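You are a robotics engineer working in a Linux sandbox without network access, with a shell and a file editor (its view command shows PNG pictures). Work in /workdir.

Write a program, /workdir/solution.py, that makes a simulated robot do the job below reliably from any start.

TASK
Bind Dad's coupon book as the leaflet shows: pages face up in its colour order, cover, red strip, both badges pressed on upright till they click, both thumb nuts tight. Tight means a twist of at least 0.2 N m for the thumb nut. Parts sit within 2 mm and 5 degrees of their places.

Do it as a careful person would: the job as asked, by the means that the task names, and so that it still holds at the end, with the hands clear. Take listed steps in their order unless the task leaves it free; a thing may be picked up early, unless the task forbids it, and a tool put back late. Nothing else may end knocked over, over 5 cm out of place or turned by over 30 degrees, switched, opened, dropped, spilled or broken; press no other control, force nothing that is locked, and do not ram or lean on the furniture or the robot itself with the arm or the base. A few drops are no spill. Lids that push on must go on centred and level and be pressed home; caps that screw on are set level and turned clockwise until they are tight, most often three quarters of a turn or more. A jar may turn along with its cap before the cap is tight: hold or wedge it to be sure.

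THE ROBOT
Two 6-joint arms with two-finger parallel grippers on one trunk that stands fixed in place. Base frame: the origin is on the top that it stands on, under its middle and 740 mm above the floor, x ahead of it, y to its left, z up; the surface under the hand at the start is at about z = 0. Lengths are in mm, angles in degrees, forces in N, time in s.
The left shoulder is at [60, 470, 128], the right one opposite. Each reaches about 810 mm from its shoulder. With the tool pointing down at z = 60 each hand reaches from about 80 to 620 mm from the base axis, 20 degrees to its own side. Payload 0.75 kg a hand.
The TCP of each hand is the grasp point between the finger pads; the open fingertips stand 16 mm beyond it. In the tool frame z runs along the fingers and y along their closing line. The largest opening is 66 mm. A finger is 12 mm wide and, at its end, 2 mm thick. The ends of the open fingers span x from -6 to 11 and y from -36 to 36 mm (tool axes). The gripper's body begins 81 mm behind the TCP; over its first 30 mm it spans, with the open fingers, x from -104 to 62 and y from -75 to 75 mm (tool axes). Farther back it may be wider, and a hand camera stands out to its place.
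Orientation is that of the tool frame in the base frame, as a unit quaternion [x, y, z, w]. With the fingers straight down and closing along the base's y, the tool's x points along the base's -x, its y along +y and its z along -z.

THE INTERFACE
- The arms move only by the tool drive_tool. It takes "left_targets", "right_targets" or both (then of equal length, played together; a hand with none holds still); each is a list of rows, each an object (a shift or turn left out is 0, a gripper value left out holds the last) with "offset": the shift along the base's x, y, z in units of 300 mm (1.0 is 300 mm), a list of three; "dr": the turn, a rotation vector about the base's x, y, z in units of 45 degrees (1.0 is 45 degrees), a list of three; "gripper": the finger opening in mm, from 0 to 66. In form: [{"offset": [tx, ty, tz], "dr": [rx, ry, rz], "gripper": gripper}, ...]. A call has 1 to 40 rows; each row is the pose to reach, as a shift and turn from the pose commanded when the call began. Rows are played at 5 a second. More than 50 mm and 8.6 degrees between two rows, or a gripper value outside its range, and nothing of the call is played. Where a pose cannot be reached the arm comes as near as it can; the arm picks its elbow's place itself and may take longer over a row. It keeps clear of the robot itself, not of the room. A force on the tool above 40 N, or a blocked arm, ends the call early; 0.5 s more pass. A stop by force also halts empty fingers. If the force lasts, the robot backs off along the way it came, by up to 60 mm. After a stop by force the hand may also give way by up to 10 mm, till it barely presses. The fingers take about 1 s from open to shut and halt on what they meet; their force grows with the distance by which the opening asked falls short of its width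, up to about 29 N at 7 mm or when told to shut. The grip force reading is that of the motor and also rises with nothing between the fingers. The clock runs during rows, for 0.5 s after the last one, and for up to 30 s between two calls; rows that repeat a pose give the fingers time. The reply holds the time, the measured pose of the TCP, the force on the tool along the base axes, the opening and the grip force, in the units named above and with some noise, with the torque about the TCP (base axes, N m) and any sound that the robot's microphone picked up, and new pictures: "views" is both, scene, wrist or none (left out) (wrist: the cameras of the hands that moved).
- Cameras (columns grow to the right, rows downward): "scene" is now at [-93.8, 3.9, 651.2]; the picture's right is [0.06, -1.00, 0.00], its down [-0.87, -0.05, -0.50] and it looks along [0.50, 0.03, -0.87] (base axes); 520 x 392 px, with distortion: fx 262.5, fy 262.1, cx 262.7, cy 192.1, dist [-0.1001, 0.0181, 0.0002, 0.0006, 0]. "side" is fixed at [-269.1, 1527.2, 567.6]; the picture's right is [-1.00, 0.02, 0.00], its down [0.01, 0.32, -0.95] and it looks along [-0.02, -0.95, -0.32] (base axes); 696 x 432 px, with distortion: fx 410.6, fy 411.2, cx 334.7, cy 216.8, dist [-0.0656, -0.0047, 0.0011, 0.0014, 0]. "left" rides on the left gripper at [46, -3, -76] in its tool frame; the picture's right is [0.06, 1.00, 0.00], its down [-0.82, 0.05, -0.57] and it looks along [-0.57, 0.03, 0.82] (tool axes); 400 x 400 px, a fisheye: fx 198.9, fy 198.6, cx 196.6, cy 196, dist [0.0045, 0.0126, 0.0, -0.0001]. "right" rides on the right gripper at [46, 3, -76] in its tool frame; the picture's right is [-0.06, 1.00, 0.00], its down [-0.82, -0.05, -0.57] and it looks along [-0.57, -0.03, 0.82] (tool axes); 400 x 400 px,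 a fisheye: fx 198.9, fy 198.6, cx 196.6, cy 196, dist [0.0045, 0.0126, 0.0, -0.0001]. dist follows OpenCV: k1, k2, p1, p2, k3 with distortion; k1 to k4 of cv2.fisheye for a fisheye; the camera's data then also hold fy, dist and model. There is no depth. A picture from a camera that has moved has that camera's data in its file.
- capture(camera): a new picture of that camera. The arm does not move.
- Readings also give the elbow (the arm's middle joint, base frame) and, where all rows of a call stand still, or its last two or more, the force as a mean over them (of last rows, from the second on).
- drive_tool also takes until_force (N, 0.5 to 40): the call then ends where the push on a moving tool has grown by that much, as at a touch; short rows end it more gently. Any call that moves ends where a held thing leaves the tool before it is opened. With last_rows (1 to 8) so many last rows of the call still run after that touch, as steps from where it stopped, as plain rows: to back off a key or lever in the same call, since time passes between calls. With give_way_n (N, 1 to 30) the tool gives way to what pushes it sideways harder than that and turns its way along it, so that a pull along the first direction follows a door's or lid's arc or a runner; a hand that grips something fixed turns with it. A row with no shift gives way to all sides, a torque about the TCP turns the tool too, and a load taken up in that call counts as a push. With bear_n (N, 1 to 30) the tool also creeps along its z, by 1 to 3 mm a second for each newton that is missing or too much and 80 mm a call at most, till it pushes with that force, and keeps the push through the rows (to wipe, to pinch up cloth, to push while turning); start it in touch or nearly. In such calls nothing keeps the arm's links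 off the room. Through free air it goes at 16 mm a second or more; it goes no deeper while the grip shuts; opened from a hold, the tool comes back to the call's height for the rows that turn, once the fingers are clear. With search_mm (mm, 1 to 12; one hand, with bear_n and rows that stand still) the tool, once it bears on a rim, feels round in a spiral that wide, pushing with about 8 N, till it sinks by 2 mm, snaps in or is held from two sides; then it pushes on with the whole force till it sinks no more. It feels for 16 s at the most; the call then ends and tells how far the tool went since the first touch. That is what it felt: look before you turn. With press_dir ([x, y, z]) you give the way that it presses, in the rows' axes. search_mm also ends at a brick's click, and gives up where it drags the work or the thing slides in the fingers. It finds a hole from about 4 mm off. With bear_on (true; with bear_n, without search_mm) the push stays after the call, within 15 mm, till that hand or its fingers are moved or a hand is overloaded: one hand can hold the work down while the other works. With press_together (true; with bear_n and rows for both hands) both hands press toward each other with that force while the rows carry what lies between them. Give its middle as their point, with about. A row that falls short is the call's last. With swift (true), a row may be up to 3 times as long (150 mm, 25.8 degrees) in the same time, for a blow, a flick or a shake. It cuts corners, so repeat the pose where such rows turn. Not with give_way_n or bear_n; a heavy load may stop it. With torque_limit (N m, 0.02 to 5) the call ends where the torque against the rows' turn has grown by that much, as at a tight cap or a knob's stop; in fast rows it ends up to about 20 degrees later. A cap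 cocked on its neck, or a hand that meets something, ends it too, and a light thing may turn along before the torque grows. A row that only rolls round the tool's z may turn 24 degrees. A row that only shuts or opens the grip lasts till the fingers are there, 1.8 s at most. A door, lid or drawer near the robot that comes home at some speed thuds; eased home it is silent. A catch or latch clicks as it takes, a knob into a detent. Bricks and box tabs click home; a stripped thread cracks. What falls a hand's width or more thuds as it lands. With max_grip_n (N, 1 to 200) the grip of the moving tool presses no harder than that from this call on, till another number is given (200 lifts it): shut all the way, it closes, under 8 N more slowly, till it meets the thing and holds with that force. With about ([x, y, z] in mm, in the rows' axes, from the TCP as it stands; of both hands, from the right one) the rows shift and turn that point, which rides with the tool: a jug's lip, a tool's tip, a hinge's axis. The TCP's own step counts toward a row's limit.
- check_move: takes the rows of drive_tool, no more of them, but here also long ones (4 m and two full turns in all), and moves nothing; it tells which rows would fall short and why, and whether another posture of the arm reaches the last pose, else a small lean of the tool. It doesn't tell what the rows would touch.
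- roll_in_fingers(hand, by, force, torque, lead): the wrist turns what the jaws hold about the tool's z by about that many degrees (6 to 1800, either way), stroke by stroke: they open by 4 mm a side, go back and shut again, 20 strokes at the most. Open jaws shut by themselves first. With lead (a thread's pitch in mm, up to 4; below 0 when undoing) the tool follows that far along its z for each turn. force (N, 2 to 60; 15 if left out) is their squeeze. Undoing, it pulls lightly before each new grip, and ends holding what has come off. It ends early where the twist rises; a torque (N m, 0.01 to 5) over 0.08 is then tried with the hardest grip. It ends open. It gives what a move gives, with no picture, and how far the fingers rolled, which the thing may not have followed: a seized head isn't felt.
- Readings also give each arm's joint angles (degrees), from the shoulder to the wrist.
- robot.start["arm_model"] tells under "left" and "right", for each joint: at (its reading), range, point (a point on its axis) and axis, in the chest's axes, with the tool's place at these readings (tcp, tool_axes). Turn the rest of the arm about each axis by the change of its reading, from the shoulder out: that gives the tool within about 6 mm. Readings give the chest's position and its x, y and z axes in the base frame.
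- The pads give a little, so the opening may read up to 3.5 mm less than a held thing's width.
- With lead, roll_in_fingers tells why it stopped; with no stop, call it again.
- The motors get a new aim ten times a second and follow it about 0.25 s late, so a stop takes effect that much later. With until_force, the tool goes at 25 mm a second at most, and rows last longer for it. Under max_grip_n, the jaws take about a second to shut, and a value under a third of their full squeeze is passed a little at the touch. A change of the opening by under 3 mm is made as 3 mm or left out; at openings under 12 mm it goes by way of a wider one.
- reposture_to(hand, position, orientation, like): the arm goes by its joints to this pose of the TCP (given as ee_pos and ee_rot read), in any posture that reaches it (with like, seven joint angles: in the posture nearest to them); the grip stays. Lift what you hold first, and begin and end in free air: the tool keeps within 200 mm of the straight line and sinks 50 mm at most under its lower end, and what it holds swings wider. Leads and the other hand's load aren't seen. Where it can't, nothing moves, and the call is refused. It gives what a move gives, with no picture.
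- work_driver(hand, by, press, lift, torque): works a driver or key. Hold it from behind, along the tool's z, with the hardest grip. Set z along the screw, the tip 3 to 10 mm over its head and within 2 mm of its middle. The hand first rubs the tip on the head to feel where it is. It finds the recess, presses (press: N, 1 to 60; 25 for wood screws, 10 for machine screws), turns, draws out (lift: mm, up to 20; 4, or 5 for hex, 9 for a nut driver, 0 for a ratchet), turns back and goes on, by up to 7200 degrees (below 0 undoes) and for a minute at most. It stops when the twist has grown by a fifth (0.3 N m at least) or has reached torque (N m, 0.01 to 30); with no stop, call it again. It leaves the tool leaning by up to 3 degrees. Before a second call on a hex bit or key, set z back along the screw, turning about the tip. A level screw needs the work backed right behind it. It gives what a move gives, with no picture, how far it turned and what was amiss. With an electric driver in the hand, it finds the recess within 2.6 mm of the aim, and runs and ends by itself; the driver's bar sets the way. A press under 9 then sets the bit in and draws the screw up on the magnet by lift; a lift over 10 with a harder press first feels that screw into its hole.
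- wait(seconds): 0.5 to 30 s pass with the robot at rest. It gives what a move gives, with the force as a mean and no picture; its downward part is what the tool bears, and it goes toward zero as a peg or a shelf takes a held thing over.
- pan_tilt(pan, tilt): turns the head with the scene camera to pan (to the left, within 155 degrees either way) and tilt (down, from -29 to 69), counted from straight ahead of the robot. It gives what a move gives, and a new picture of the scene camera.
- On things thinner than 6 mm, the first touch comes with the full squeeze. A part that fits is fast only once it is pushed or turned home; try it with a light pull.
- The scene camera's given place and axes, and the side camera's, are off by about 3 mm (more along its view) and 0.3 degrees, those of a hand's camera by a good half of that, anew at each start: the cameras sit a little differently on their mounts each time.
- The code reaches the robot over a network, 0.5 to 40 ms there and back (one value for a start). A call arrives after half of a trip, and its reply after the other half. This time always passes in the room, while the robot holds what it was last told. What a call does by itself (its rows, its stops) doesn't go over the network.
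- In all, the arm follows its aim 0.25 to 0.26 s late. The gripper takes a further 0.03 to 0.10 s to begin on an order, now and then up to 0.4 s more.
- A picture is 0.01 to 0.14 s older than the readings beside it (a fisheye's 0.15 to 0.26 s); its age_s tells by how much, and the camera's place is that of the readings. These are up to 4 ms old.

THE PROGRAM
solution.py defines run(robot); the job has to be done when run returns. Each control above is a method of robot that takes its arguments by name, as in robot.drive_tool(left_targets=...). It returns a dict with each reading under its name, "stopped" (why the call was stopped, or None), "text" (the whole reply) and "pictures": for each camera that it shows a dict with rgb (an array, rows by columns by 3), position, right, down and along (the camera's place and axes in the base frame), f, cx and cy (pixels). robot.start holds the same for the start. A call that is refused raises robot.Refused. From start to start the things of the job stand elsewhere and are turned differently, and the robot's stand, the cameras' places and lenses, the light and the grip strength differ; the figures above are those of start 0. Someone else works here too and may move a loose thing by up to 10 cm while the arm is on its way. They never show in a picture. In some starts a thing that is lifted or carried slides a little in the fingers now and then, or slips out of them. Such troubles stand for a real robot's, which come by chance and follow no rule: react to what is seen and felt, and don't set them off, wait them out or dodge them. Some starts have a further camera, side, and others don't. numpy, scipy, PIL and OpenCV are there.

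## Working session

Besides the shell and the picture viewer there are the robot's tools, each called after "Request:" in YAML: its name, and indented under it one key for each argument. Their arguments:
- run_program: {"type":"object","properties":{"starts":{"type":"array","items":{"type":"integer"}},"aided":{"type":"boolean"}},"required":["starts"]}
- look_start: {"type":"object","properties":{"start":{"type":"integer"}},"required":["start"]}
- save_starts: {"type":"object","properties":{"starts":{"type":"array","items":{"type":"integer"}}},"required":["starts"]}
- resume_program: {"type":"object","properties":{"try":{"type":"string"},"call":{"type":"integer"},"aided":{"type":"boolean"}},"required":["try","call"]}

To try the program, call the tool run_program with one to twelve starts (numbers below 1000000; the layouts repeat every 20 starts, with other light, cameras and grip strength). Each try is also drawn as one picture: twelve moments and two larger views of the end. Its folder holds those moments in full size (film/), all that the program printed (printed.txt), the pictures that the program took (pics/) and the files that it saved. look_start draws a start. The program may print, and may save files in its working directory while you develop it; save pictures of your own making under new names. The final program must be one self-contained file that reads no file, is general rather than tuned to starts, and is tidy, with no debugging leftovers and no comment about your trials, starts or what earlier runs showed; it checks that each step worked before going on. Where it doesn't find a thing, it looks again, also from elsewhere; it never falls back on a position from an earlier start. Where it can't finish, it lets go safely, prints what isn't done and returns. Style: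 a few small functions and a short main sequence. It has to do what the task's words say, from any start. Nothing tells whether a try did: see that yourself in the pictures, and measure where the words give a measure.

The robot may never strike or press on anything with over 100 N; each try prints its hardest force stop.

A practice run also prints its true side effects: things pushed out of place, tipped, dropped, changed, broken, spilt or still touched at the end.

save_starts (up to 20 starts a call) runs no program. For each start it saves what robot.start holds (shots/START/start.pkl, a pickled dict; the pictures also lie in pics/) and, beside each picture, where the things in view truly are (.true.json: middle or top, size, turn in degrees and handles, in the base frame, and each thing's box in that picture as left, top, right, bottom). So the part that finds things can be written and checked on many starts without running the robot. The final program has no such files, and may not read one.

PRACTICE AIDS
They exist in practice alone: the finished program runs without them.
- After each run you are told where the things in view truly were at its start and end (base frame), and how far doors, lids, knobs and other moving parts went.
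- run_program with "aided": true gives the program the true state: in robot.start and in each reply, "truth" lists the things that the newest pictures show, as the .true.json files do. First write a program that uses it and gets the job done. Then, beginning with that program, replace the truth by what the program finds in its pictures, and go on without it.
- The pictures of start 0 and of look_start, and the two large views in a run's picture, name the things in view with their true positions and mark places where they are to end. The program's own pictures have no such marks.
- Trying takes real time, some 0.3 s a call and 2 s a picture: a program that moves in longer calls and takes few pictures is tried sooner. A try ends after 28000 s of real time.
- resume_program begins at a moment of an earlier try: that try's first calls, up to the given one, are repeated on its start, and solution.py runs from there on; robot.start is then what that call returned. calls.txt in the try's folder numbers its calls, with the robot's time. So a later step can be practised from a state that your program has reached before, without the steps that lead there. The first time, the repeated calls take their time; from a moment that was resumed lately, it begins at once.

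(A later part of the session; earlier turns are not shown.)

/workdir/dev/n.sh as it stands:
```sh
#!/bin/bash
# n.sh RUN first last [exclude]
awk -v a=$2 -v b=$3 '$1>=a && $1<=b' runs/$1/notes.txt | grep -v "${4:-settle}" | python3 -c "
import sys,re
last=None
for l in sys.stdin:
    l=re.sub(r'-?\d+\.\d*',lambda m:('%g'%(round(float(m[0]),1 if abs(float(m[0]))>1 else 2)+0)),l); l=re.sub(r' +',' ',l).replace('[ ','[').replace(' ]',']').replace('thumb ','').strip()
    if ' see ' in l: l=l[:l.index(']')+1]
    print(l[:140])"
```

Request:
resume_program:
  try: "051_start152"
  call: 952

```text
start 152: the program ran to its end; ended at 2430 s after 252 calls; force stops 0; side effects: none; picture: runs/055_start152/film.png
truly, at the start (base frame, mm): book back board middle [282.0, 6.0, 23.0], turned 163.0 degrees; coupon page middle [340.0, 351.0, 20.0], turned -91.0 degrees; coupon page middle [375.0, 212.0, 20.0], turned -1.0 degrees; coupon page middle [445.0, -331.0, 20.0], turned -90.0 degrees; coupon page middle [250.0, 352.0, 20.0], turned -91.0 degrees; coupon page middle [265.0, -331.0, 20.0], turned -90.0 degrees; coupon page middle [430.0, 350.0, 20.0], turned -91.0 degrees; book front board middle [355.0, -325.0, 22.0], turned -90.0 degrees; spine strip middle [355.0, -218.0, 21.0], turned 0.0 degrees; star badge middle [239.0, 213.0, 11.0], turned -91.0 degrees; thumb nut middle [294.0, -164.0, 13.0], turned 28.0 degrees; heart badge middle [455.0, -167.0, 11.0], turned -90.0 degrees; thumb nut middle [350.0, -167.0, 13.0], turned -90.0 degrees; page tray middle [340.0, 307.0, 9.0], turned -91.0 degrees; coupon book leaflet middle [618.0, 28.0, 133.0], turned -90.0 degrees; cover tray middle [355.0, -280.0, 9.0], turned -90.0 degrees
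truly, at the end (base frame, mm): book back board middle [233.0, 1.0, 23.0], turned 179.0 degrees; coupon page middle [232.0, 1.0, 10.0], turned 180.0 degrees; coupon page middle [233.0, 1.0, 12.0], turned 179.0 degrees; coupon page middle [233.0, 1.0, 15.0], turned 179.0 degrees; coupon page middle [233.0, 1.0, 18.0], turned 179.0 degrees; coupon page middle [233.0, 1.0, 21.0], turned 179.0 degrees; coupon page middle [234.0, 1.0, 24.0], turned 178.0 degrees; book front board middle [240.0, 1.0, 30.0], turned 179.0 degrees; spine strip middle [239.0, -19.0, 31.0], turned 178.0 degrees; star badge middle [294.0, 13.0, 35.0], turned 180.0 degrees; thumb nut middle [194.0, -18.0, 46.0], turned -24.0 degrees; heart badge middle [186.0, 15.0, 35.0], turned 178.0 degrees; thumb nut middle [284.0, -20.0, 41.0], turned -121.0 degrees; page tray middle [340.0, 307.0, 9.0], turned -91.0 degrees; cover tray middle [355.0, -280.0, 9.0], turned -90.0 degrees; red t-shirt middle [629.0, 410.0, 35.0], its own corners (two of the hem, then the upper outer ends) [[548.0, 415.0, 2.0], [624.0, 433.0, 1.0], [645.0, 312.0, 1.0], [568.0, 483.0, 3.0]], the middle of its top edge [721.0, 357.0, 2.0], 17% lying open
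second thumb nut: stopped in row 6 (right hand): the held thing left the tool
The book is bound.
```

```bash
cd /workdir && dev/n.sh 055_start152 70 400 'settle\|facing\| see \|measured\|sink' | head -70
```

```text
77 SEATED? second nut [104.7 -142.9 -28.9 0 0 174.9]
85 gripped second nut 23 [-0.22 0.57 11.6 -0.26 -0.18 -50.8]
86 held second nut 0.93 [0.16 -0.02 11.5 -0.26 -0.17 -50.8]
89 held second nut 0.93 [0.29 0.02 11.3 -0.25 -0.17 -52.4]
95 held second nut 0.93 [0.23 -0.04 11.6 0.01 -0.01 -0.68]
95 PROBE second nut -1.9 [0.11 -0.06 -1.9 0.31 -0.2 -0.58]
98 held second nut 0.93 [0.19 -0.06 11.4 0.01 -0.01 -2.6]
105 held second nut 0.93 [0.14 -0.01 11.7 0.01 -0.01 -0.98]
105 PROBE second nut -6.9 [0.13 -0.06 -6.9 0.18 0.16 -1.1]
107 ease [0.1, 2, 7.4] [194.4 -14.9 40.7]
113 SEATED? second nut [0.67 0.96 4.3 0 0 2.7]
113 ===== star badge left 2055.4
126 SEATED? star badge [0 0 0 0 0 0]
126 SEATED? star badge [0 0 0 0 0 0]
138 ASKEW star badge 9.1
146 gripped star badge 20.9 [-1.5 0.68 5 0.18 0.07 5.4]
148 ease [0.2, -2, 5] [297.2 17.1 34.9]
162 ASKEW star badge 1.1
162 ===== heart badge left 2258.3
174 SEATED? heart badge [0 0 0 0 0 0]
174 SEATED? heart badge [0 0 0 0 0 0]
186 ASKEW heart badge 42.9
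192 gripped heart badge 20.7 [-0.76 0.26 4.8 0.37 0.23 34]
207 ASKEW heart badge 27.9
214 gripped heart badge 20.5 [-0.51 -1.3 5.8 0.29 0.11 17.4]
229 ASKEW heart badge 9.2
236 gripped heart badge 20.7 [-1.6 0.87 4.8 0.1 0.12 3.4]
251 ASKEW heart badge 0.07
251 PRINT The book is bound.
```

```bash
cd /workdir && dev/final.sh && cp solution.py old/solution_056_final.py && cp -r src old/src_056 && grep -n "#" solution.py | cut -c1-150; grep -n -i "note\|checkpoint\|truth\|open(\|pickle\|trial\|debug\|print(" solution.py | cut -c1-140; sed -n '/^def slide_back/,/^def sight_seat/p;/^def flatten/,/^def steady/p;/^def seated/,$p' solution.py
```

```text
unused def run
unused def __init__
unused def __init__
unused def __init__
unused global run
1317 lines, longest 116
21:# ---------------------------------------------------------------- geometry
70:# ------------------------------------------------------------------- parts
89:HUB = 5     # how far the hub stands out under the head of a nut
98:    rest: float                 # height of what it is laid out on
99:    seat: np.ndarray            # its place in the book, whose spine is toward y and tabs toward x
100:    symmetry: float = 180       # the turn after which its shape repeats
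101:    mark: np.ndarray = None     # outline of the emblem or hole of a small part, upright along x
102:    tint: tuple = None          # how the mark differs from the face in red, green and blue
103:    place: np.ndarray = None    # where it was last seen
104:    astray: bool = False        # there has been trouble with it since it was last picked up
105:    upset: bool = False         # it does not lie face up, and its place is only that of its middle
106:    fast: bool = False          # it has clicked on, or has been turned onto its thread
107:    tight: bool = False         # it would turn no farther at the last grip
214:# ------------------------------------------------------------------ vision
216:# log(red / green), log(blue / green) and log(brightness) of things, plain and with sheen
229:MAT = np.array([69, 90, 86])      # the green mat, as a camera without a cast shows it
231:TABLE_EDGE, LEAFLET = -70, 515      # parts are looked for between these, not among the printed ones
398:# -------------------------------------------------------------------- arms
401:TIPS = pose([0, 0, 16, 0, 180, 0])                    # the hand's frame in the tool's
402:DRAG = np.array([0.11, 0.7, 0.5, 0.18, 0.2, 0.2])     # how far friction holds each joint back
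403:MOST_LEAD = np.array([1, 2, 2, 1.5, 2.5, 1.5])        # no joint sags farther than this
404:RUN_UP = np.array([1.2, -1.8, -1.6, 2, 2, 2])         # the joints' way into an exact stop
407:# Likely size of an arm's errors: its stand, its joints' zeros, their sag, its camera's mount
411:STIFFNESS = 0.8     # N for each mm by which the hand is held off its aim
444:        self.gains = 1          # of the camera's colours
445:        self.held = None        # pose of the part in the fingers, in the hand's frame
446:        self.torques = [0.1]    # what the wrist has read while it turned, mostly its own friction
653:# ----------------------------------------------------------- finding things
655:LYING = np.array([5, 5, 1, 0.3, 0.3, 10])       # leeway of a pose that is being refined
659:LAYOUT_MIDDLE, LAYOUT_REACH = (310, 0), (180, 560)      # the stretch ahead of the robot's feet
753:    if part.astray and part.broad and spread is UNSURE:     # it may lean on the posts
759:        if share > least and colour > -0.7:     # a glint can hide most of the colour in one view
895:# ---------------------------------------------------------------- handling
902:TOUCHING = 11                   # N, as read with the joints' friction
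903:SNUG, TIGHT = 0.1, 0.25         # N m, with a margin over the 0.2 that is asked
904:FLICKER = 0.1                   # N m that the wrist's friction can add to a reading
905:STROKE, WRIST_END = 135, 155    # a stroke ends with the flats of a nut where they began
1116:# ------------------------------------------------------------------- steps
1219:    clear = at(*nut.place[:3, 3], np.degrees(np.arctan2(-y, -x)))   # the gripper's bulk faces away
1234:    if arm.hand == "left":      # only the left hand can hold the book from the side of the badges
1310:        for badge in badges:    # holding the book by them can turn them
751:    """Look for a part at and near its last place. If it shows clearly, note its place."""
785:    """Look for a small part by its colour alone. If it shows in all views alike, note its middle."""
1242:            print(f"{nut.name}: tight at {arm.resistance:.2f} N m")
1292:            print(f"{part.name}: {trouble}")
1312:        print("The book is bound.")
1314:        print(f"Not done: {', '.join(part.name for part in loose or badges)} ({trouble}).")
def slide_back(arms, book):
    """Take the whole stack by its sides, and slide it back to its site."""
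    arm = min(arms, key=lambda arm: arm.distance(book.sheets[-1]))
    arm.other.park()
    locate_book(arm, book)
    *_, top = (sheet for sheet in book.sheets if sheet.broad)
    top.place = book.seat(top)
    hand = arm.handiest(top.place)
    arm.travel(hand @ at(z=40))
    try:
        close_on(arm, top, hand, top.seat[2, 3] - 4)
        arm.move(book.site @ top.seat @ inv(arm.held), stride=3)
        book.set_at(book.site)
    finally:
        if arm.held is not None:
            release(arm, top)


def sight_seat(arm, part, book):
def flatten(arm, leaf, book):
    """If a leaf hangs on the posts, rub it down between them."""
    for attempt, y in enumerate((19.5, 22, 18) * 2):
        if leaf.lift(book.seat(leaf)) < 1.6 + 0.3 * attempt:
            return
        press(arm, leaf.place @ at(0, y - leaf.seat[1, 3]), TOUCHING, RUBS)
        leaf.place[2, 3] = book.seat(leaf)[2, 3]
        locate(arm, leaf, book)
        if not covers(arm.look(), leaf, book.sheets[-1]):
            break
    raise Trouble(f"the {leaf.name} does not lie flat")


def add_badge(arm, badge, book):
    """Set a badge upright on its stud, and press it on."""
    clicks = arm.clicks
    thread(arm, badge, book)
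    for force in 17, 23, 28:
        if arm.clicks == clicks:
            arm.bear(force)
    release(arm, badge)
    badge.fast = arm.clicks > clicks


def straighten(arm, badge, book):
    """If a badge is askew, turn it on its stud, in steps that keep the fingers clear of the nuts."""
    for _ in range(12):
        locate_book(arm, book)
        locate(arm, badge, book)
        turn = round(np.clip(badge.askew(book.seat(badge)), -16, 16))
        if abs(turn) < 3:
            return
        hand = arm.handiest(at(*badge.place[:3, 3], yaw_of(book.seat(badge)) + turn / 2))
        close_on(arm, badge, hand @ at(1.5), 6)
        arm.roll(turn)
        release(arm, badge)
    raise Trouble(f"the {badge.name} does not stand upright")


def click_home(arm, badge, book):
    """Press on a badge that has not clicked yet, and see that it stands upright."""
    for force in 28, 32, 35:
        badge.fast = badge.fast or press(arm, badge.place, force)
    if not badge.fast:
        raise Trouble(f"the {badge.name} does not click")
    straighten(arm, badge, book)


def steady(arm, badge, away):
def seated(arm, part, book):
    """Whether a part that has just been measured is on its posts or stud, and the right way round."""
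    seat = book.seat(part)
    face_up = not (part.upset or part.propped)
    entered = part.lift(seat) < part.travel - (0 if part.badge and not part.astray else 2)
    on = part.fast or entered and abs(part.askew(seat)) < 5
    if not (face_up and on and norm(gap(part.place, seat)[:2]) < 7):
        return False
    return part.small or not book.bound or covers(arm.look(), part, book.sheets[-1])


def let_go(arm, part, origin):
    """After trouble, lay back what the hand holds in the air, and get clear."""
    part.astray = True
    with suppress(Trouble):
        if arm.held is not None and holds(arm, part) and (arm.place @ arm.held)[2, 3] - part.thickness > 42:
            lay(arm, part, origin)
    if arm.held is not None:
        release(arm, part)
        part.place[2, 3] = RACK + part.thickness


def fit(arms, part, book, add, fasten):
    """Add a part to the book, see that it sits in its place, and fasten it."""
    origin = part.place
    for attempt in range(12):
        arm = min(arms, key=lambda arm: arm.distance(part) - 60 * (arm.parked and attempt > 2))
        try:
            arm.other.park()
            turn_up(arm, part, book)
            if apart := norm(gap(part.place, book.seat(part) @ inv(part.seat))[:2]) > 90:
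                origin = part.place
            if book.bound and (apart or part.small):
                locate_book(arm, book)
                if apart and book.displaced and attempt % 3 < 2:
                    slide_back(arms, book)
                    continue
            if not (part.fast or seated(arm, part, book)):
                pick(arm, part, choose_hold(arm, part, book.seat(part), attempt))
                add(arm, part, book)
                locate(arm, part, book)
            if seated(arm, part, book):
                return fasten and fasten(arm, part, book)
        except Trouble as trouble:
            print(f"{part.name}: {trouble}")
            let_go(arm, part, origin)
    raise Trouble(f"the {part.name} does not get into its place")


def run(robot):
    left, right = arms = Arm(robot, "left"), Arm(robot, "right")
    left.other, right.other = right, left
    board, leaves, badges, nuts = make_parts()
    loose = [board, *leaves, *badges, *nuts]
    try:
        survey(arms, loose)
        book = Book(loose)
        for parts, add, fasten in (([board], lay_board, None), (leaves, slip_on, flatten),
                                   (badges, add_badge, click_home), (nuts, slip_on, tighten)):
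            for part in parts:
                fit(arms, part, book, add, fasten)
                book.bound.append(loose.pop(0))
        for badge in badges:    # holding the book by them can turn them
            fit(arms, badge, book, add_badge, straighten)
        print("The book is bound.")
    except (Trouble, robot.Refused) as trouble:
        print(f"Not done: {', '.join(part.name for part in loose or badges)} ({trouble}).")
    for arm in arms:
        with suppress(Trouble):
            arm.park()
```

Request:
run_program:
  starts: [154,155,156,157,158,159,160,161,162,163,165,167]

```text
start 154: the program ran to its end; ended at 2208 s after 1180 calls; force stops 0; side effects: none; picture: runs/056_start154/film.png
truly, at the start (base frame, mm): book back board middle [372.0, 36.0, 23.0], turned -176.0 degrees; coupon page middle [338.0, 331.0, 20.0], turned -98.0 degrees; coupon page middle [355.0, 188.0, 20.0], turned -8.0 degrees; coupon page middle [429.0, -316.0, 20.0], turned -90.0 degrees; coupon page middle [248.0, 342.0, 20.0], turned -98.0 degrees; coupon page middle [249.0, -315.0, 20.0], turned -90.0 degrees; coupon page middle [427.0, 319.0, 20.0], turned -98.0 degrees; book front board middle [339.0, -310.0, 22.0], turned -90.0 degrees; spine strip middle [340.0, -203.0, 21.0], turned 0.0 degrees; star badge middle [220.0, 206.0, 11.0], turned -98.0 degrees; thumb nut middle [244.0, -170.0, 13.0], turned 93.0 degrees; heart badge middle [440.0, -152.0, 11.0], turned -90.0 degrees; thumb nut middle [335.0, -152.0, 13.0], turned -90.0 degrees; cover tray middle [339.0, -265.0, 9.0], turned -90.0 degrees; page tray middle [332.0, 287.0, 9.0], turned -98.0 degrees; coupon book leaflet middle [615.0, 20.0, 133.0], turned -90.0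 degrees
truly, at the end (base frame, mm): book back board middle [238.0, -17.0, 23.0], turned 172.0 degrees; coupon page middle [238.0, -18.0, 9.0], turned 172.0 degrees; coupon page middle [238.0, -18.0, 12.0], turned 173.0 degrees; coupon page middle [237.0, -17.0, 15.0], turned 173.0 degrees; coupon page middle [237.0, -17.0, 18.0], turned 173.0 degrees; coupon page middle [237.0, -18.0, 21.0], turned 172.0 degrees; coupon page middle [238.0, -18.0, 24.0], turned 173.0 degrees; book front board middle [243.0, -19.0, 30.0], turned 173.0 degrees; spine strip middle [241.0, -38.0, 31.0], turned 173.0 degrees; star badge middle [299.0, -14.0, 34.0], turned 173.0 degrees; thumb nut middle [286.0, -44.0, 41.0], turned -126.0 degrees; heart badge middle [191.0, 0.0, 34.0], turned 172.0 degrees; thumb nut middle [197.0, -32.0, 41.0], turned -138.0 degrees; page tray middle [332.0, 287.0, 9.0], turned -98.0 degrees; cover tray middle [339.0, -265.0, 9.0], turned -90.0 degrees; red t-shirt middle [629.0, 410.0, 35.0], its own corners (two of the hem, then the upper outer ends) [[548.0, 415.0, 2.0], [624.0, 433.0, 1.0], [645.0, 312.0, 1.0], [568.0, 483.0, 3.0]], the middle of its top edge [721.0, 357.0, 2.0], 17% lying open
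truly, parts that move: blue gift mailer front wall turns from 90 (shut) to 0 (open) degrees: 0 at the start, 0 to 0 on the way, 0 at the end
first thumb nut: tight at 0.34 N m
second thumb nut: tight at 0.32 N m
The book is bound.

start 155: the program ran to its end; ended at 2253 s after 1182 calls; force stops 0; side effects: none; picture: runs/056_start155/film.png
truly, at the start (base frame, mm): book back board middle [289.0, -46.0, 23.0], turned -78.0 degrees; coupon page middle [345.0, 269.0, 20.0], turned -88.0 degrees; coupon page middle [385.0, 131.0, 20.0], turned 2.0 degrees; coupon page middle [445.0, -431.0, 20.0], turned -90.0 degrees; coupon page middle [255.0, 267.0, 20.0], turned -88.0 degrees; coupon page middle [265.0, -431.0, 20.0], turned -90.0 degrees; coupon page middle [435.0, 272.0, 20.0], turned -88.0 degrees; book front board middle [355.0, -425.0, 22.0], turned -90.0 degrees; spine strip middle [355.0, -318.0, 21.0], turned 0.0 degrees; star badge middle [249.0, 128.0, 11.0], turned -88.0 degrees; thumb nut middle [165.0, -350.0, 7.0], turned -157.0 degrees; heart badge middle [455.0, -267.0, 11.0], turned -90.0 degrees; thumb nut middle [350.0, -267.0, 13.0], turned -90.0 degrees; page tray middle [347.0, 225.0, 9.0], turned -88.0 degrees; cover tray middle [355.0, -380.0, 9.0], turned -90.0 degrees; coupon book leaflet middle [615.0, -80.0, 133.0], turned -90.0 degrees
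truly, at the end (base frame, mm): book back board middle [236.0, -27.0, 23.0], turned 173.0 degrees; coupon page middle [236.0, -26.0, 9.0], turned 173.0 degrees; coupon page middle [236.0, -27.0, 12.0], turned 173.0 degrees; coupon page middle [237.0, -27.0, 15.0], turned 173.0 degrees; coupon page middle [237.0, -26.0, 18.0], turned 173.0 degrees; coupon page middle [237.0, -27.0, 21.0], turned 173.0 degrees; coupon page middle [237.0, -27.0, 24.0], turned 173.0 degrees; book front board middle [243.0, -28.0, 30.0], turned 173.0 degrees; spine strip middle [240.0, -47.0, 31.0], turned 174.0 degrees; star badge middle [298.0, -23.0, 33.0], turned 173.0 degrees; thumb nut middle [285.0, -52.0, 41.0], turned 162.0 degrees; heart badge middle [191.0, -10.0, 34.0], turned 174.0 degrees; thumb nut middle [195.0, -42.0, 41.0], turned -142.0 degrees; cover tray middle [355.0, -380.0, 9.0], turned -90.0 degrees; page tray middle [347.0, 225.0, 9.0], turned -88.0 degrees; napkin middle [642.0, -423.0, 22.0], its own corners [[614.0, -323.0, 1.0], [655.0, -447.0, 1.0], [661.0, -528.0, 1.0], [585.0, -359.0, 1.0]], 24% lying open
truly, parts that move: blue gift mailer right front ear turns from 90 (shut) to 0 (open) degrees: -0 at the start, -0 to -0 on the way, -0 at the end; blue gift mailer front wall turns from 90 (shut) to 0 (open) degrees: 0 at the start, 0 to 0 on the way, 0 at the end; blue gift mailer right inner wall turns from 90 (shut) to 0 (open) degrees: 0 at the start, 0 to 0 on the way, 0 at the end
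first thumb nut: tight at 0.38 N m
second thumb nut: tight at 0.34 N m
The book is bound.

start 156: the program ran to its end; ended at 2337 s after 1225 calls; force stops 0; side effects: none; picture: runs/056_start156/film.png
truly, at the start (base frame, mm): book back board middle [316.0, 37.0, 23.0], turned 163.0 degrees; coupon page middle [351.0, 366.0, 20.0], turned -89.0 degrees; coupon page middle [389.0, 227.0, 20.0], turned 1.0 degrees; coupon page middle [445.0, -331.0, 20.0], turned -90.0 degrees; coupon page middle [261.0, 364.0, 20.0], turned -89.0 degrees; coupon page middle [265.0, -331.0, 20.0], turned -90.0 degrees; coupon page middle [441.0, 367.0, 20.0], turned -89.0 degrees; book front board middle [355.0, -325.0, 22.0], turned -90.0 degrees; spine strip middle [355.0, -218.0, 21.0], turned 0.0 degrees; star badge middle [253.0, 225.0, 11.0], turned -89.0 degrees; thumb nut middle [195.0, -163.0, 7.0], turned -49.0 degrees; heart badge middle [455.0, -167.0, 11.0], turned -90.0 degrees; thumb nut middle [350.0, -167.0, 13.0], turned -90.0 degrees; page tray middle [352.0, 322.0, 9.0], turned -89.0 degrees; cover tray middle [355.0, -280.0, 9.0], turned -90.0 degrees; coupon book leaflet middle [615.0, 20.0, 133.0], turned -90.0 degrees
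truly, at the end (base frame, mm): book back board middle [236.0, -8.0, 23.0], turned 172.0 degrees; coupon page middle [237.0, -8.0, 9.0], turned 172.0 degrees; coupon page middle [237.0, -9.0, 12.0], turned 172.0 degrees; coupon page middle [236.0, -8.0, 15.0], turned 172.0 degrees; coupon page middle [237.0, -9.0, 18.0], turned 173.0 degrees; coupon page middle [237.0, -9.0, 21.0], turned 173.0 degrees; coupon page middle [237.0, -9.0, 24.0], turned 173.0 degrees; book front board middle [242.0, -9.0, 30.0], turned 173.0 degrees; spine strip middle [240.0, -29.0, 31.0], turned 173.0 degrees; star badge middle [297.0, -4.0, 34.0], turned 175.0 degrees; thumb nut middle [284.0, -35.0, 41.0], turned 86.0 degrees; heart badge middle [190.0, 9.0, 34.0], turned 173.0 degrees; thumb nut middle [195.0, -23.0, 41.0], turned -145.0 degrees; page tray middle [353.0, 319.0, 9.0], turned -89.0 degrees; cover tray middle [355.0, -280.0, 9.0], turned -90.0 degrees; red t-shirt middle [629.0, 410.0, 35.0], its own corners (two of the hem, then the upper outer ends) [[548.0, 415.0, 2.0], [624.0, 433.0, 1.0], [645.0, 312.0, 1.0], [568.0, 483.0, 3.0]], the middle of its top edge [721.0, 357.0, 2.0], 17% lying open
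truly, parts that move: blue gift mailer front wall turns from 90 (shut) to 0 (open) degrees: 0 at the start, 0 to 0 on the way, 0 at the end
heart badge: the heart badge has moved
first thumb nut: tight at 0.41 N m
second thumb nut: tight at 0.27 N m
The book is bound.

start 157: the program ran to its end; ended at 2203 s after 1174 calls; force stops 0; side effects: none; picture: runs/056_start157/film.png
truly, at the start (base frame, mm): book back board middle [380.0, 48.0, 23.0], turned 25.0 degrees; coupon page middle [338.0, 365.0, 20.0], turned -96.0 degrees; coupon page middle [358.0, 223.0, 20.0], turned -6.0 degrees; coupon page middle [419.0, -330.0, 20.0], turned -93.0 degrees; coupon page middle [249.0, 375.0, 20.0], turned -96.0 degrees; coupon page middle [239.0, -322.0, 20.0], turned -93.0 degrees; coupon page middle [428.0, 355.0, 20.0], turned -96.0 degrees; book front board middle [329.0, -320.0, 22.0], turned -93.0 degrees; spine strip middle [334.0, -213.0, 21.0], turned -3.0 degrees; star badge middle [223.0, 238.0, 11.0], turned -96.0 degrees; thumb nut middle [226.0, -175.0, 13.0], turned -64.0 degrees; heart badge middle [436.0, -167.0, 11.0], turned -93.0 degrees; thumb nut middle [331.0, -162.0, 13.0], turned -93.0 degrees; cover tray middle [331.0, -275.0, 9.0], turned -93.0 degrees; page tray middle [333.0, 321.0, 9.0], turned -96.0 degrees; coupon book leaflet middle [619.0, 3.0, 133.0], turned -86.0 degrees
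truly, at the end (base frame, mm): book back board middle [239.0, 4.0, 23.0], turned 169.0 degrees; coupon page middle [239.0, 4.0, 9.0], turned 169.0 degrees; coupon page middle [239.0, 4.0, 12.0], turned 169.0 degrees; coupon page middle [239.0, 3.0, 15.0], turned 169.0 degrees; coupon page middle [239.0, 3.0, 18.0], turned 169.0 degrees; coupon page middle [240.0, 3.0, 21.0], turned 169.0 degrees; coupon page middle [240.0, 3.0, 24.0], turned 169.0 degrees; book front board middle [246.0, 2.0, 30.0], turned 169.0 degrees; spine strip middle [242.0, -17.0, 31.0], turned 170.0 degrees; star badge middle [301.0, 3.0, 34.0], turned 169.0 degrees; thumb nut middle [285.0, -26.0, 41.0], turned -14.0 degrees; heart badge middle [195.0, 24.0, 34.0], turned 169.0 degrees; thumb nut middle [197.0, -8.0, 41.0], turned -141.0 degrees; page tray middle [333.0, 321.0, 9.0], turned -96.0 degrees; cover tray middle [331.0, -275.0, 9.0], turned -93.0 degrees; red t-shirt middle [629.0, 410.0, 35.0], its own corners (two of the hem, then the upper outer ends) [[548.0, 415.0, 2.0], [624.0, 433.0, 1.0], [645.0, 312.0, 1.0], [568.0, 483.0, 3.0]], the middle of its top edge [721.0, 357.0, 2.0], 17% lying open
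first thumb nut: tight at 0.34 N m
second thumb nut: tight at 0.35 N m
The book is bound.

start 158: the program ran to its end; ended at 2500 s after 1285 calls; force stops 1, the hardest at 40 N; side effects: none; picture: runs/056_start158/film.png
truly, at the start (base frame, mm): book back board middle [389.0, 1.0, 23.0], turned -127.0 degrees; coupon page middle [351.0, 370.0, 20.0], turned -93.0 degrees; coupon page middle [379.0, 229.0, 20.0], turned -3.0 degrees; coupon page middle [445.0, -331.0, 20.0], turned -90.0 degrees; coupon page middle [261.0, 375.0, 20.0], turned -93.0 degrees; coupon page middle [265.0, -331.0, 20.0], turned -90.0 degrees; coupon page middle [441.0, 365.0, 20.0], turned -93.0 degrees; book front board middle [355.0, -325.0, 22.0], turned -90.0 degrees; spine strip middle [355.0, -218.0, 21.0], turned 0.0 degrees; star badge middle [243.0, 236.0, 11.0], turned -93.0 degrees; thumb nut middle [183.0, -186.0, 7.0], turned 38.0 degrees; heart badge middle [455.0, -167.0, 11.0], turned -90.0 degrees; thumb nut middle [350.0, -167.0, 13.0], turned -90.0 degrees; page tray middle [348.0, 326.0, 9.0], turned -93.0 degrees; coupon book leaflet middle [619.0, 77.0, 133.0], turned -88.0 degrees; cover tray middle [355.0, -280.0, 9.0], turned -90.0 degrees
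truly, at the end (base frame, mm): book back board middle [241.0, -8.0, 23.0], turned 167.0 degrees; coupon page middle [241.0, -8.0, 9.0], turned 167.0 degrees; coupon page middle [242.0, -8.0, 12.0], turned 167.0 degrees; coupon page middle [242.0, -8.0, 15.0], turned 167.0 degrees; coupon page middle [242.0, -8.0, 18.0], turned 167.0 degrees; coupon page middle [242.0, -9.0, 21.0], turned 167.0 degrees; coupon page middle [242.0, -9.0, 24.0], turned 167.0 degrees; book front board middle [248.0, -10.0, 30.0], turned 167.0 degrees; spine strip middle [244.0, -29.0, 31.0], turned 168.0 degrees; star badge middle [303.0, -11.0, 34.0], turned 168.0 degrees; thumb nut middle [287.0, -39.0, 41.0], turned -178.0 degrees; heart badge middle [198.0, 13.0, 34.0], turned 167.0 degrees; thumb nut middle [199.0, -19.0, 41.0], turned -148.0 degrees; page tray middle [348.0, 326.0, 9.0], turned -93.0 degrees; cover tray middle [355.0, -280.0, 9.0], turned -90.0 degrees; red t-shirt middle [629.0, 410.0, 35.0], its own corners (two of the hem, then the upper outer ends) [[548.0, 415.0, 2.0], [624.0, 433.0, 1.0], [645.0, 312.0, 1.0], [568.0, 483.0, 3.0]], the middle of its top edge [721.0, 357.0, 2.0], 17% lying open
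red page: stopped in row 9 (left hand): the held thing left the tool
red page: stopped in row 6 (left hand): the force on the tool passed its limit at 40 N (the readings are from after the stop)
yellow page: stopped in row 8 (right hand): the held thing left the tool
first thumb nut: tight at 0.37 N m
second thumb nut: tight at 0.33 N m
The book is bound.

start 159: the program ran to its end; ended at 2323 s after 1231 calls; force stops 0; side effects: none; picture: runs/056_start159/film.png
truly, at the start (base frame, mm): book back board middle [336.0, 13.0, 23.0], turned 132.0 degrees; coupon page middle [354.0, 350.0, 20.0], turned -91.0 degrees; coupon page middle [387.0, 210.0, 20.0], turned -1.0 degrees; coupon page middle [445.0, -331.0, 20.0], turned -90.0 degrees; coupon page middle [264.0, 352.0, 20.0], turned -91.0 degrees; coupon page middle [265.0, -331.0, 20.0], turned -90.0 degrees; coupon page middle [444.0, 348.0, 20.0], turned -91.0 degrees; book front board middle [355.0, -325.0, 22.0], turned -90.0 degrees; spine strip middle [355.0, -218.0, 21.0], turned 0.0 degrees; star badge middle [251.0, 213.0, 11.0], turned -91.0 degrees; thumb nut middle [265.0, -167.0, 13.0], turned -90.0 degrees; heart badge middle [455.0, -167.0, 11.0], turned -90.0 degrees; thumb nut middle [350.0, -167.0, 13.0], turned -90.0 degrees; cover tray middle [355.0, -280.0, 9.0], turned -90.0 degrees; page tray middle [353.0, 306.0, 9.0], turned -91.0 degrees; coupon book leaflet middle [622.0, 17.0, 133.0], turned -90.0 degrees
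truly, at the end (base frame, mm): book back board middle [233.0, -13.0, 23.0], turned 177.0 degrees; coupon page middle [232.0, -13.0, 9.0], turned 177.0 degrees; coupon page middle [232.0, -13.0, 12.0], turned 177.0 degrees; coupon page middle [232.0, -13.0, 15.0], turned 177.0 degrees; coupon page middle [232.0, -13.0, 18.0], turned 177.0 degrees; coupon page middle [233.0, -14.0, 21.0], turned 177.0 degrees; coupon page middle [233.0, -13.0, 24.0], turned 177.0 degrees; book front board middle [239.0, -14.0, 30.0], turned 177.0 degrees; spine strip middle [238.0, -33.0, 31.0], turned 178.0 degrees; star badge middle [294.0, -5.0, 34.0], turned 178.0 degrees; thumb nut middle [283.0, -36.0, 41.0], turned -132.0 degrees; heart badge middle [186.0, 1.0, 34.0], turned 176.0 degrees; thumb nut middle [193.0, -31.0, 41.0], turned 168.0 degrees; page tray middle [353.0, 305.0, 9.0], turned -91.0 degrees; cover tray middle [355.0, -280.0, 9.0], turned -90.0 degrees; red t-shirt middle [629.0, 410.0, 35.0], its own corners (two of the hem, then the upper outer ends) [[548.0, 415.0, 2.0], [624.0, 433.0, 1.0], [645.0, 312.0, 1.0], [568.0, 483.0, 3.0]], the middle of its top edge [721.0, 357.0, 2.0], 17% lying open
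truly, parts that move: blue gift mailer front wall turns from 90 (shut) to 0 (open) degrees: 0 at the start, 0 to 0 on the way, 0 at the end
heart badge: the heart badge has moved
first thumb nut: tight at 0.30 N m
second thumb nut: tight at 0.27 N m
The book is bound.

start 160: the program ran to its end; ended at 2180 s after 1165 calls; force stops 0; side effects: none; picture: runs/056_start160/film.png
truly, at the start (base frame, mm): book back board middle [318.0, 81.0, 23.0], turned -31.0 degrees; coupon page middle [339.0, 404.0, 20.0], turned -88.0 degrees; coupon page middle [380.0, 267.0, 20.0], turned 2.0 degrees; coupon page middle [445.0, -281.0, 20.0], turned -90.0 degrees; coupon page middle [249.0, 401.0, 20.0], turned -88.0 degrees; coupon page middle [265.0, -281.0, 20.0], turned -90.0 degrees; coupon page middle [429.0, 408.0, 20.0], turned -88.0 degrees; book front board middle [355.0, -275.0, 22.0], turned -90.0 degrees; spine strip middle [355.0, -168.0, 21.0], turned 0.0 degrees; star badge middle [244.0, 261.0, 11.0], turned -88.0 degrees; thumb nut middle [169.0, -262.0, 7.0], turned 20.0 degrees; heart badge middle [455.0, -117.0, 11.0], turned -90.0 degrees; thumb nut middle [350.0, -117.0, 13.0], turned -90.0 degrees; cover tray middle [355.0, -230.0, 9.0], turned -90.0 degrees; page tray middle [341.0, 360.0, 9.0], turned -88.0 degrees; coupon book leaflet middle [621.0, 55.0, 133.0], turned -88.0 degrees
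truly, at the end (base frame, mm): book back board middle [233.0, -7.0, 23.0], turned 179.0 degrees; coupon page middle [233.0, -7.0, 9.0], turned 179.0 degrees; coupon page middle [233.0, -7.0, 12.0], turned 179.0 degrees; coupon page middle [232.0, -7.0, 15.0], turned 179.0 degrees; coupon page middle [233.0, -7.0, 18.0], turned 179.0 degrees; coupon page middle [233.0, -7.0, 21.0], turned 179.0 degrees; coupon page middle [233.0, -8.0, 24.0], turned 179.0 degrees; book front board middle [239.0, -8.0, 30.0], turned 179.0 degrees; spine strip middle [239.0, -27.0, 31.0], turned 179.0 degrees; star badge middle [293.0, 3.0, 34.0], turned 179.0 degrees; thumb nut middle [283.0, -28.0, 41.0], turned -177.0 degrees; heart badge middle [185.0, 5.0, 34.0], turned 180.0 degrees; thumb nut middle [193.0, -26.0, 41.0], turned -130.0 degrees; page tray middle [341.0, 360.0, 9.0], turned -88.0 degrees; cover tray middle [355.0, -230.0, 9.0], turned -90.0 degrees; red t-shirt middle [629.0, 460.0, 35.0], its own corners (two of the hem, then the upper outer ends) [[548.0, 465.0, 2.0], [624.0, 483.0, 1.0], [645.0, 362.0, 1.0], [568.0, 533.0, 3.0]], the middle of its top edge [720.0, 407.0, 2.0], 17% lying open
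truly, parts that move: blue gift mailer front wall turns from 90 (shut) to 0 (open) degrees: 0 at the start, 0 to 0 on the way, 0 at the end
first thumb nut: tight at 0.33 N m
second thumb nut: tight at 0.43 N m
The book is bound.

start 161: the program ran to its end; ended at 2239 s after 1178 calls; force stops 0; side effects: none; picture: runs/056_start161/film.png
truly, at the start (base frame, mm): book back board middle [250.0, -65.0, 23.0], turned -1.0 degrees; coupon page middle [336.0, 332.0, 20.0], turned -91.0 degrees; coupon page middle [369.0, 193.0, 20.0], turned -1.0 degrees; coupon page middle [433.0, -323.0, 20.0], turned -89.0 degrees; coupon page middle [246.0, 333.0, 20.0], turned -91.0 degrees; coupon page middle [253.0, -327.0, 20.0], turned -89.0 degrees; coupon page middle [425.0, 331.0, 20.0], turned -91.0 degrees; book front board middle [342.0, -319.0, 22.0], turned -89.0 degrees; spine strip middle [340.0, -212.0, 21.0], turned 1.0 degrees; star badge middle [233.0, 195.0, 11.0], turned -91.0 degrees; thumb nut middle [216.0, -192.0, 13.0], turned -51.0 degrees; heart badge middle [439.0, -159.0, 11.0], turned -89.0 degrees; thumb nut middle [334.0, -161.0, 13.0], turned -89.0 degrees; page tray middle [335.0, 288.0, 9.0], turned -91.0 degrees; cover tray middle [341.0, -274.0, 9.0], turned -89.0 degrees; coupon book leaflet middle [622.0, 20.0, 133.0], turned -89.0 degrees
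truly, at the end (base frame, mm): book back board middle [234.0, -3.0, 23.0], turned 178.0 degrees; coupon page middle [235.0, -2.0, 9.0], turned 178.0 degrees; coupon page middle [235.0, -2.0, 12.0], turned 179.0 degrees; coupon page middle [235.0, -3.0, 15.0], turned 179.0 degrees; coupon page middle [235.0, -2.0, 18.0], turned 178.0 degrees; coupon page middle [235.0, -3.0, 21.0], turned 178.0 degrees; coupon page middle [235.0, -3.0, 24.0], turned 178.0 degrees; book front board middle [241.0, -3.0, 30.0], turned 179.0 degrees; spine strip middle [240.0, -23.0, 31.0], turned 179.0 degrees; star badge middle [295.0, 9.0, 34.0], turned 179.0 degrees; thumb nut middle [285.0, -24.0, 41.0], turned -86.0 degrees; heart badge middle [187.0, 10.0, 34.0], turned 178.0 degrees; thumb nut middle [195.0, -22.0, 41.0], turned -138.0 degrees; page tray middle [335.0, 288.0, 9.0], turned -91.0 degrees; cover tray middle [341.0, -274.0, 9.0], turned -89.0 degrees; red t-shirt middle [629.0, 410.0, 35.0], its own corners (two of the hem, then the upper outer ends) [[548.0, 415.0, 2.0], [624.0, 433.0, 1.0], [645.0, 312.0, 1.0], [568.0, 483.0, 3.0]], the middle of its top edge [721.0, 357.0, 2.0], 17% lying open
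truly, parts that move: blue gift mailer front wall turns from 90 (shut) to 0 (open) degrees: 0 at the start, 0 to 0 on the way, 0 at the end; blue gift mailer right front ear turns from 90 (shut) to 0 (open) degrees: -0 at the start, -0 to -0 on the way, -0 at the end
first thumb nut: tight at 0.36 N m
second thumb nut: tight at 0.31 N m
The book is bound.

start 162: the program ran to its end; ended at 2282 s after 1216 calls; force stops 0; side effects: none; picture: runs/056_start162/film.png
truly, at the start (base frame, mm): book back board middle [274.0, -1.0, 23.0], turned 42.0 degrees; coupon page middle [355.0, 364.0, 20.0], turned -90.0 degrees; coupon page middle [391.0, 225.0, 20.0], turned 0.0 degrees; coupon page middle [437.0, -329.0, 20.0], turned -89.0 degrees; coupon page middle [265.0, 364.0, 20.0], turned -90.0 degrees; coupon page middle [257.0, -331.0, 20.0], turned -89.0 degrees; coupon page middle [445.0, 364.0, 20.0], turned -90.0 degrees; book front board middle [347.0, -324.0, 22.0], turned -89.0 degrees; spine strip middle [346.0, -217.0, 21.0], turned 1.0 degrees; star badge middle [255.0, 225.0, 11.0], turned -90.0 degrees; thumb nut middle [166.0, -279.0, 7.0], turned -105.0 degrees; heart badge middle [445.0, -165.0, 11.0], turned -89.0 degrees; thumb nut middle [340.0, -166.0, 13.0], turned -89.0 degrees; cover tray middle [347.0, -279.0, 9.0], turned -89.0 degrees; page tray middle [355.0, 320.0, 9.0], turned -90.0 degrees; coupon book leaflet middle [622.0, 1.0, 133.0], turned -91.0 degrees
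truly, at the end (base frame, mm): book back board middle [235.0, -2.0, 23.0], turned 173.0 degrees; coupon page middle [235.0, -2.0, 9.0], turned 172.0 degrees; coupon page middle [235.0, -2.0, 12.0], turned 172.0 degrees; coupon page middle [235.0, -2.0, 15.0], turned 173.0 degrees; coupon page middle [235.0, -3.0, 18.0], turned 173.0 degrees; coupon page middle [235.0, -3.0, 21.0], turned 173.0 degrees; coupon page middle [235.0, -2.0, 24.0], turned 172.0 degrees; book front board middle [241.0, -3.0, 30.0], turned 173.0 degrees; spine strip middle [237.0, -22.0, 31.0], turned 173.0 degrees; star badge middle [296.0, 2.0, 34.0], turned 175.0 degrees; thumb nut middle [283.0, -28.0, 41.0], turned 177.0 degrees; heart badge middle [189.0, 15.0, 34.0], turned 174.0 degrees; thumb nut middle [193.0, -17.0, 41.0], turned -141.0 degrees; page tray middle [355.0, 320.0, 9.0], turned -90.0 degrees; cover tray middle [347.0, -279.0, 9.0], turned -89.0 degrees; red t-shirt middle [629.0, 410.0, 35.0], its own corners (two of the hem, then the upper outer ends) [[548.0, 415.0, 2.0], [624.0, 433.0, 1.0], [645.0, 312.0, 1.0], [568.0, 483.0, 3.0]], the middle of its top edge [721.0, 357.0, 2.0], 17% lying open
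truly, parts that move: blue gift mailer front wall turns from 90 (shut) to 0 (open) degrees: 0 at the start, 0 to 0 on the way, 0 at the end
first thumb nut: tight at 0.27 N m
second thumb nut: tight at 0.28 N m
The book is bound.

start 163: the program ran to its end; ended at 2289 s after 1211 calls; force stops 0; side effects: none; picture: runs/056_start163/film.png
truly, at the start (base frame, mm): book back board middle [239.0, 31.0, 23.0], turned -15.0 degrees; coupon page middle [342.0, 377.0, 20.0], turned -93.0 degrees; coupon page middle [372.0, 236.0, 20.0], turned -3.0 degrees; coupon page middle [437.0, -319.0, 20.0], turned -89.0 degrees; coupon page middle [253.0, 381.0, 20.0], turned -93.0 degrees; coupon page middle [257.0, -323.0, 20.0], turned -89.0 degrees; coupon page middle [432.0, 372.0, 20.0], turned -93.0 degrees; book front board middle [347.0, -315.0, 22.0], turned -89.0 degrees; spine strip middle [345.0, -208.0, 21.0], turned 1.0 degrees; star badge middle [236.0, 243.0, 11.0], turned -93.0 degrees; thumb nut middle [188.0, -311.0, 7.0], turned -114.0 degrees; heart badge middle [444.0, -155.0, 11.0], turned -89.0 degrees; thumb nut middle [339.0, -157.0, 13.0], turned -89.0 degrees; page tray middle [340.0, 333.0, 9.0], turned -93.0 degrees; cover tray middle [346.0, -270.0, 9.0], turned -89.0 degrees; coupon book leaflet middle [620.0, 4.0, 133.0], turned -87.0 degrees
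truly, at the end (base frame, mm): book back board middle [222.0, -16.0, 23.0], turned 176.0 degrees; coupon page middle [222.0, -16.0, 9.0], turned 176.0 degrees; coupon page middle [222.0, -16.0, 12.0], turned 176.0 degrees; coupon page middle [222.0, -16.0, 15.0], turned 176.0 degrees; coupon page middle [222.0, -15.0, 18.0], turned 176.0 degrees; coupon page middle [223.0, -16.0, 21.0], turned 176.0 degrees; coupon page middle [223.0, -16.0, 24.0], turned 175.0 degrees; book front board middle [229.0, -17.0, 30.0], turned 176.0 degrees; spine strip middle [228.0, -36.0, 31.0], turned 176.0 degrees; star badge middle [284.0, -8.0, 34.0], turned 176.0 degrees; thumb nut middle [272.0, -39.0, 41.0], turned -148.0 degrees; heart badge middle [176.0, -1.0, 34.0], turned 175.0 degrees; thumb nut middle [182.0, -33.0, 41.0], turned -129.0 degrees; page tray middle [340.0, 333.0, 9.0], turned -93.0 degrees; cover tray middle [346.0, -270.0, 9.0], turned -89.0 degrees; red t-shirt middle [629.0, 410.0, 35.0], its own corners (two of the hem, then the upper outer ends) [[548.0, 415.0, 2.0], [624.0, 433.0, 1.0], [645.0, 312.0, 1.0], [568.0, 483.0, 3.0]], the middle of its top edge [721.0, 357.0, 2.0], 17% lying open
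heart badge: the heart badge has shifted in the fingers
first thumb nut: tight at 0.38 N m
second thumb nut: tight at 0.37 N m
The book is bound.

start 165: the program ran to its end; ended at 2370 s after 1219 calls; force stops 0; side effects: none; picture: runs/056_start165/film.png
truly, at the start (base frame, mm): book back board middle [269.0, -111.0, 23.0], turned 163.0 degrees; coupon page middle [350.0, 271.0, 20.0], turned -87.0 degrees; coupon page middle [392.0, 134.0, 20.0], turned 3.0 degrees; coupon page middle [448.0, -431.0, 20.0], turned -90.0 degrees; coupon page middle [260.0, 268.0, 20.0], turned -87.0 degrees; coupon page middle [268.0, -432.0, 20.0], turned -90.0 degrees; coupon page middle [440.0, 275.0, 20.0], turned -87.0 degrees; book front board middle [358.0, -425.0, 22.0], turned -90.0 degrees; spine strip middle [357.0, -318.0, 21.0], turned 0.0 degrees; star badge middle [256.0, 128.0, 11.0], turned -87.0 degrees; thumb nut middle [242.0, -272.0, 13.0], turned -115.0 degrees; heart badge middle [457.0, -267.0, 11.0], turned -90.0 degrees; thumb nut middle [352.0, -268.0, 13.0], turned -90.0 degrees; cover tray middle [358.0, -380.0, 9.0], turned -90.0 degrees; page tray middle [352.0, 228.0, 9.0], turned -87.0 degrees; coupon book leaflet middle [620.0, -68.0, 133.0], turned -89.0 degrees
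truly, at the end (base frame, mm): book back board middle [242.0, -14.0, 23.0], turned 160.0 degrees; coupon page middle [242.0, -14.0, 9.0], turned 160.0 degrees; coupon page middle [242.0, -15.0, 12.0], turned 160.0 degrees; coupon page middle [241.0, -14.0, 15.0], turned 160.0 degrees; coupon page middle [242.0, -13.0, 18.0], turned 160.0 degrees; coupon page middle [242.0, -15.0, 21.0], turned 160.0 degrees; coupon page middle [243.0, -14.0, 24.0], turned 160.0 degrees; book front board middle [248.0, -17.0, 30.0], turned 160.0 degrees; spine strip middle [241.0, -35.0, 31.0], turned 161.0 degrees; star badge middle [303.0, -24.0, 34.0], turned 161.0 degrees; thumb nut middle [283.0, -50.0, 41.0], turned -168.0 degrees; heart badge middle [201.0, 12.0, 34.0], turned 159.0 degrees; thumb nut middle [198.0, -20.0, 41.0], turned -141.0 degrees; cover tray middle [357.0, -381.0, 9.0], turned -90.0 degrees; page tray middle [352.0, 228.0, 9.0], turned -87.0 degrees; napkin middle [642.0, -423.0, 22.0], its own corners [[614.0, -323.0, 1.0], [655.0, -447.0, 1.0], [661.0, -528.0, 1.0], [585.0, -359.0, 1.0]], 24% lying open
orange page: stopped in row 6 (left hand): the held thing left the tool
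first thumb nut: tight at 0.38 N m
second thumb nut: tight at 0.34 N m
The book is bound.

start 167: the program ran to its end; ended at 2195 s after 1157 calls; force stops 0; side effects: none; picture: runs/056_start167/film.png
truly, at the start (base frame, mm): book back board middle [305.0, -111.0, 23.0], turned 139.0 degrees; coupon page middle [341.0, 257.0, 20.0], turned -100.0 degrees; coupon page middle [352.0, 114.0, 20.0], turned -10.0 degrees; coupon page middle [440.0, -435.0, 20.0], turned -91.0 degrees; coupon page middle [253.0, 273.0, 20.0], turned -100.0 degrees; coupon page middle [260.0, -432.0, 20.0], turned -91.0 degrees; coupon page middle [430.0, 241.0, 20.0], turned -100.0 degrees; book front board middle [350.0, -428.0, 22.0], turned -91.0 degrees; spine strip middle [351.0, -321.0, 21.0], turned -1.0 degrees; star badge middle [218.0, 138.0, 11.0], turned -100.0 degrees; thumb nut middle [292.0, -281.0, 13.0], turned -173.0 degrees; heart badge middle [452.0, -271.0, 11.0], turned -91.0 degrees; thumb nut middle [347.0, -269.0, 13.0], turned -91.0 degrees; cover tray middle [351.0, -383.0, 9.0], turned -91.0 degrees; page tray middle [333.0, 214.0, 9.0], turned -100.0 degrees; coupon book leaflet middle [619.0, -105.0, 133.0], turned -89.0 degrees
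truly, at the end (base frame, mm): book back board middle [238.0, -26.0, 23.0], turned 175.0 degrees; coupon page middle [238.0, -26.0, 9.0], turned 175.0 degrees; coupon page middle [238.0, -26.0, 12.0], turned 175.0 degrees; coupon page middle [238.0, -26.0, 15.0], turned 175.0 degrees; coupon page middle [238.0, -27.0, 18.0], turned 175.0 degrees; coupon page middle [238.0, -27.0, 21.0], turned 175.0 degrees; coupon page middle [238.0, -27.0, 24.0], turned 176.0 degrees; book front board middle [244.0, -27.0, 30.0], turned 176.0 degrees; spine strip middle [243.0, -46.0, 31.0], turned 176.0 degrees; star badge middle [299.0, -20.0, 34.0], turned 174.0 degrees; thumb nut middle [198.0, -43.0, 41.0], turned 139.0 degrees; heart badge middle [191.0, -11.0, 34.0], turned 176.0 degrees; thumb nut middle [287.0, -51.0, 41.0], turned -137.0 degrees; cover tray middle [351.0, -382.0, 9.0], turned -91.0 degrees; page tray middle [333.0, 214.0, 9.0], turned -100.0 degrees; napkin middle [642.0, -424.0, 22.0], its own corners [[614.0, -323.0, 1.0], [655.0, -447.0, 1.0], [661.0, -528.0, 1.0], [585.0, -359.0, 1.0]], 24% lying open
truly, parts that move: blue gift mailer right front ear turns from 90 (shut) to 0 (open) degrees: -0 at the start, -0 to -0 on the way, -0 at the end; blue gift mailer left front ear turns from 90 (shut) to 0 (open) degrees: -0 at the start, -0 to -0 on the way, -0 at the end; blue gift mailer front wall turns from 90 (shut) to 0 (open) degrees: 0 at the start, 0 to 0 on the way, 0 at the end; blue gift mailer right inner wall turns from 90 (shut) to 0 (open) degrees: 0 at the start, 0 to 0 on the way, 0 at the end
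first thumb nut: tight at 0.35 N m
second thumb nut: tight at 0.38 N m
The book is bound.
```

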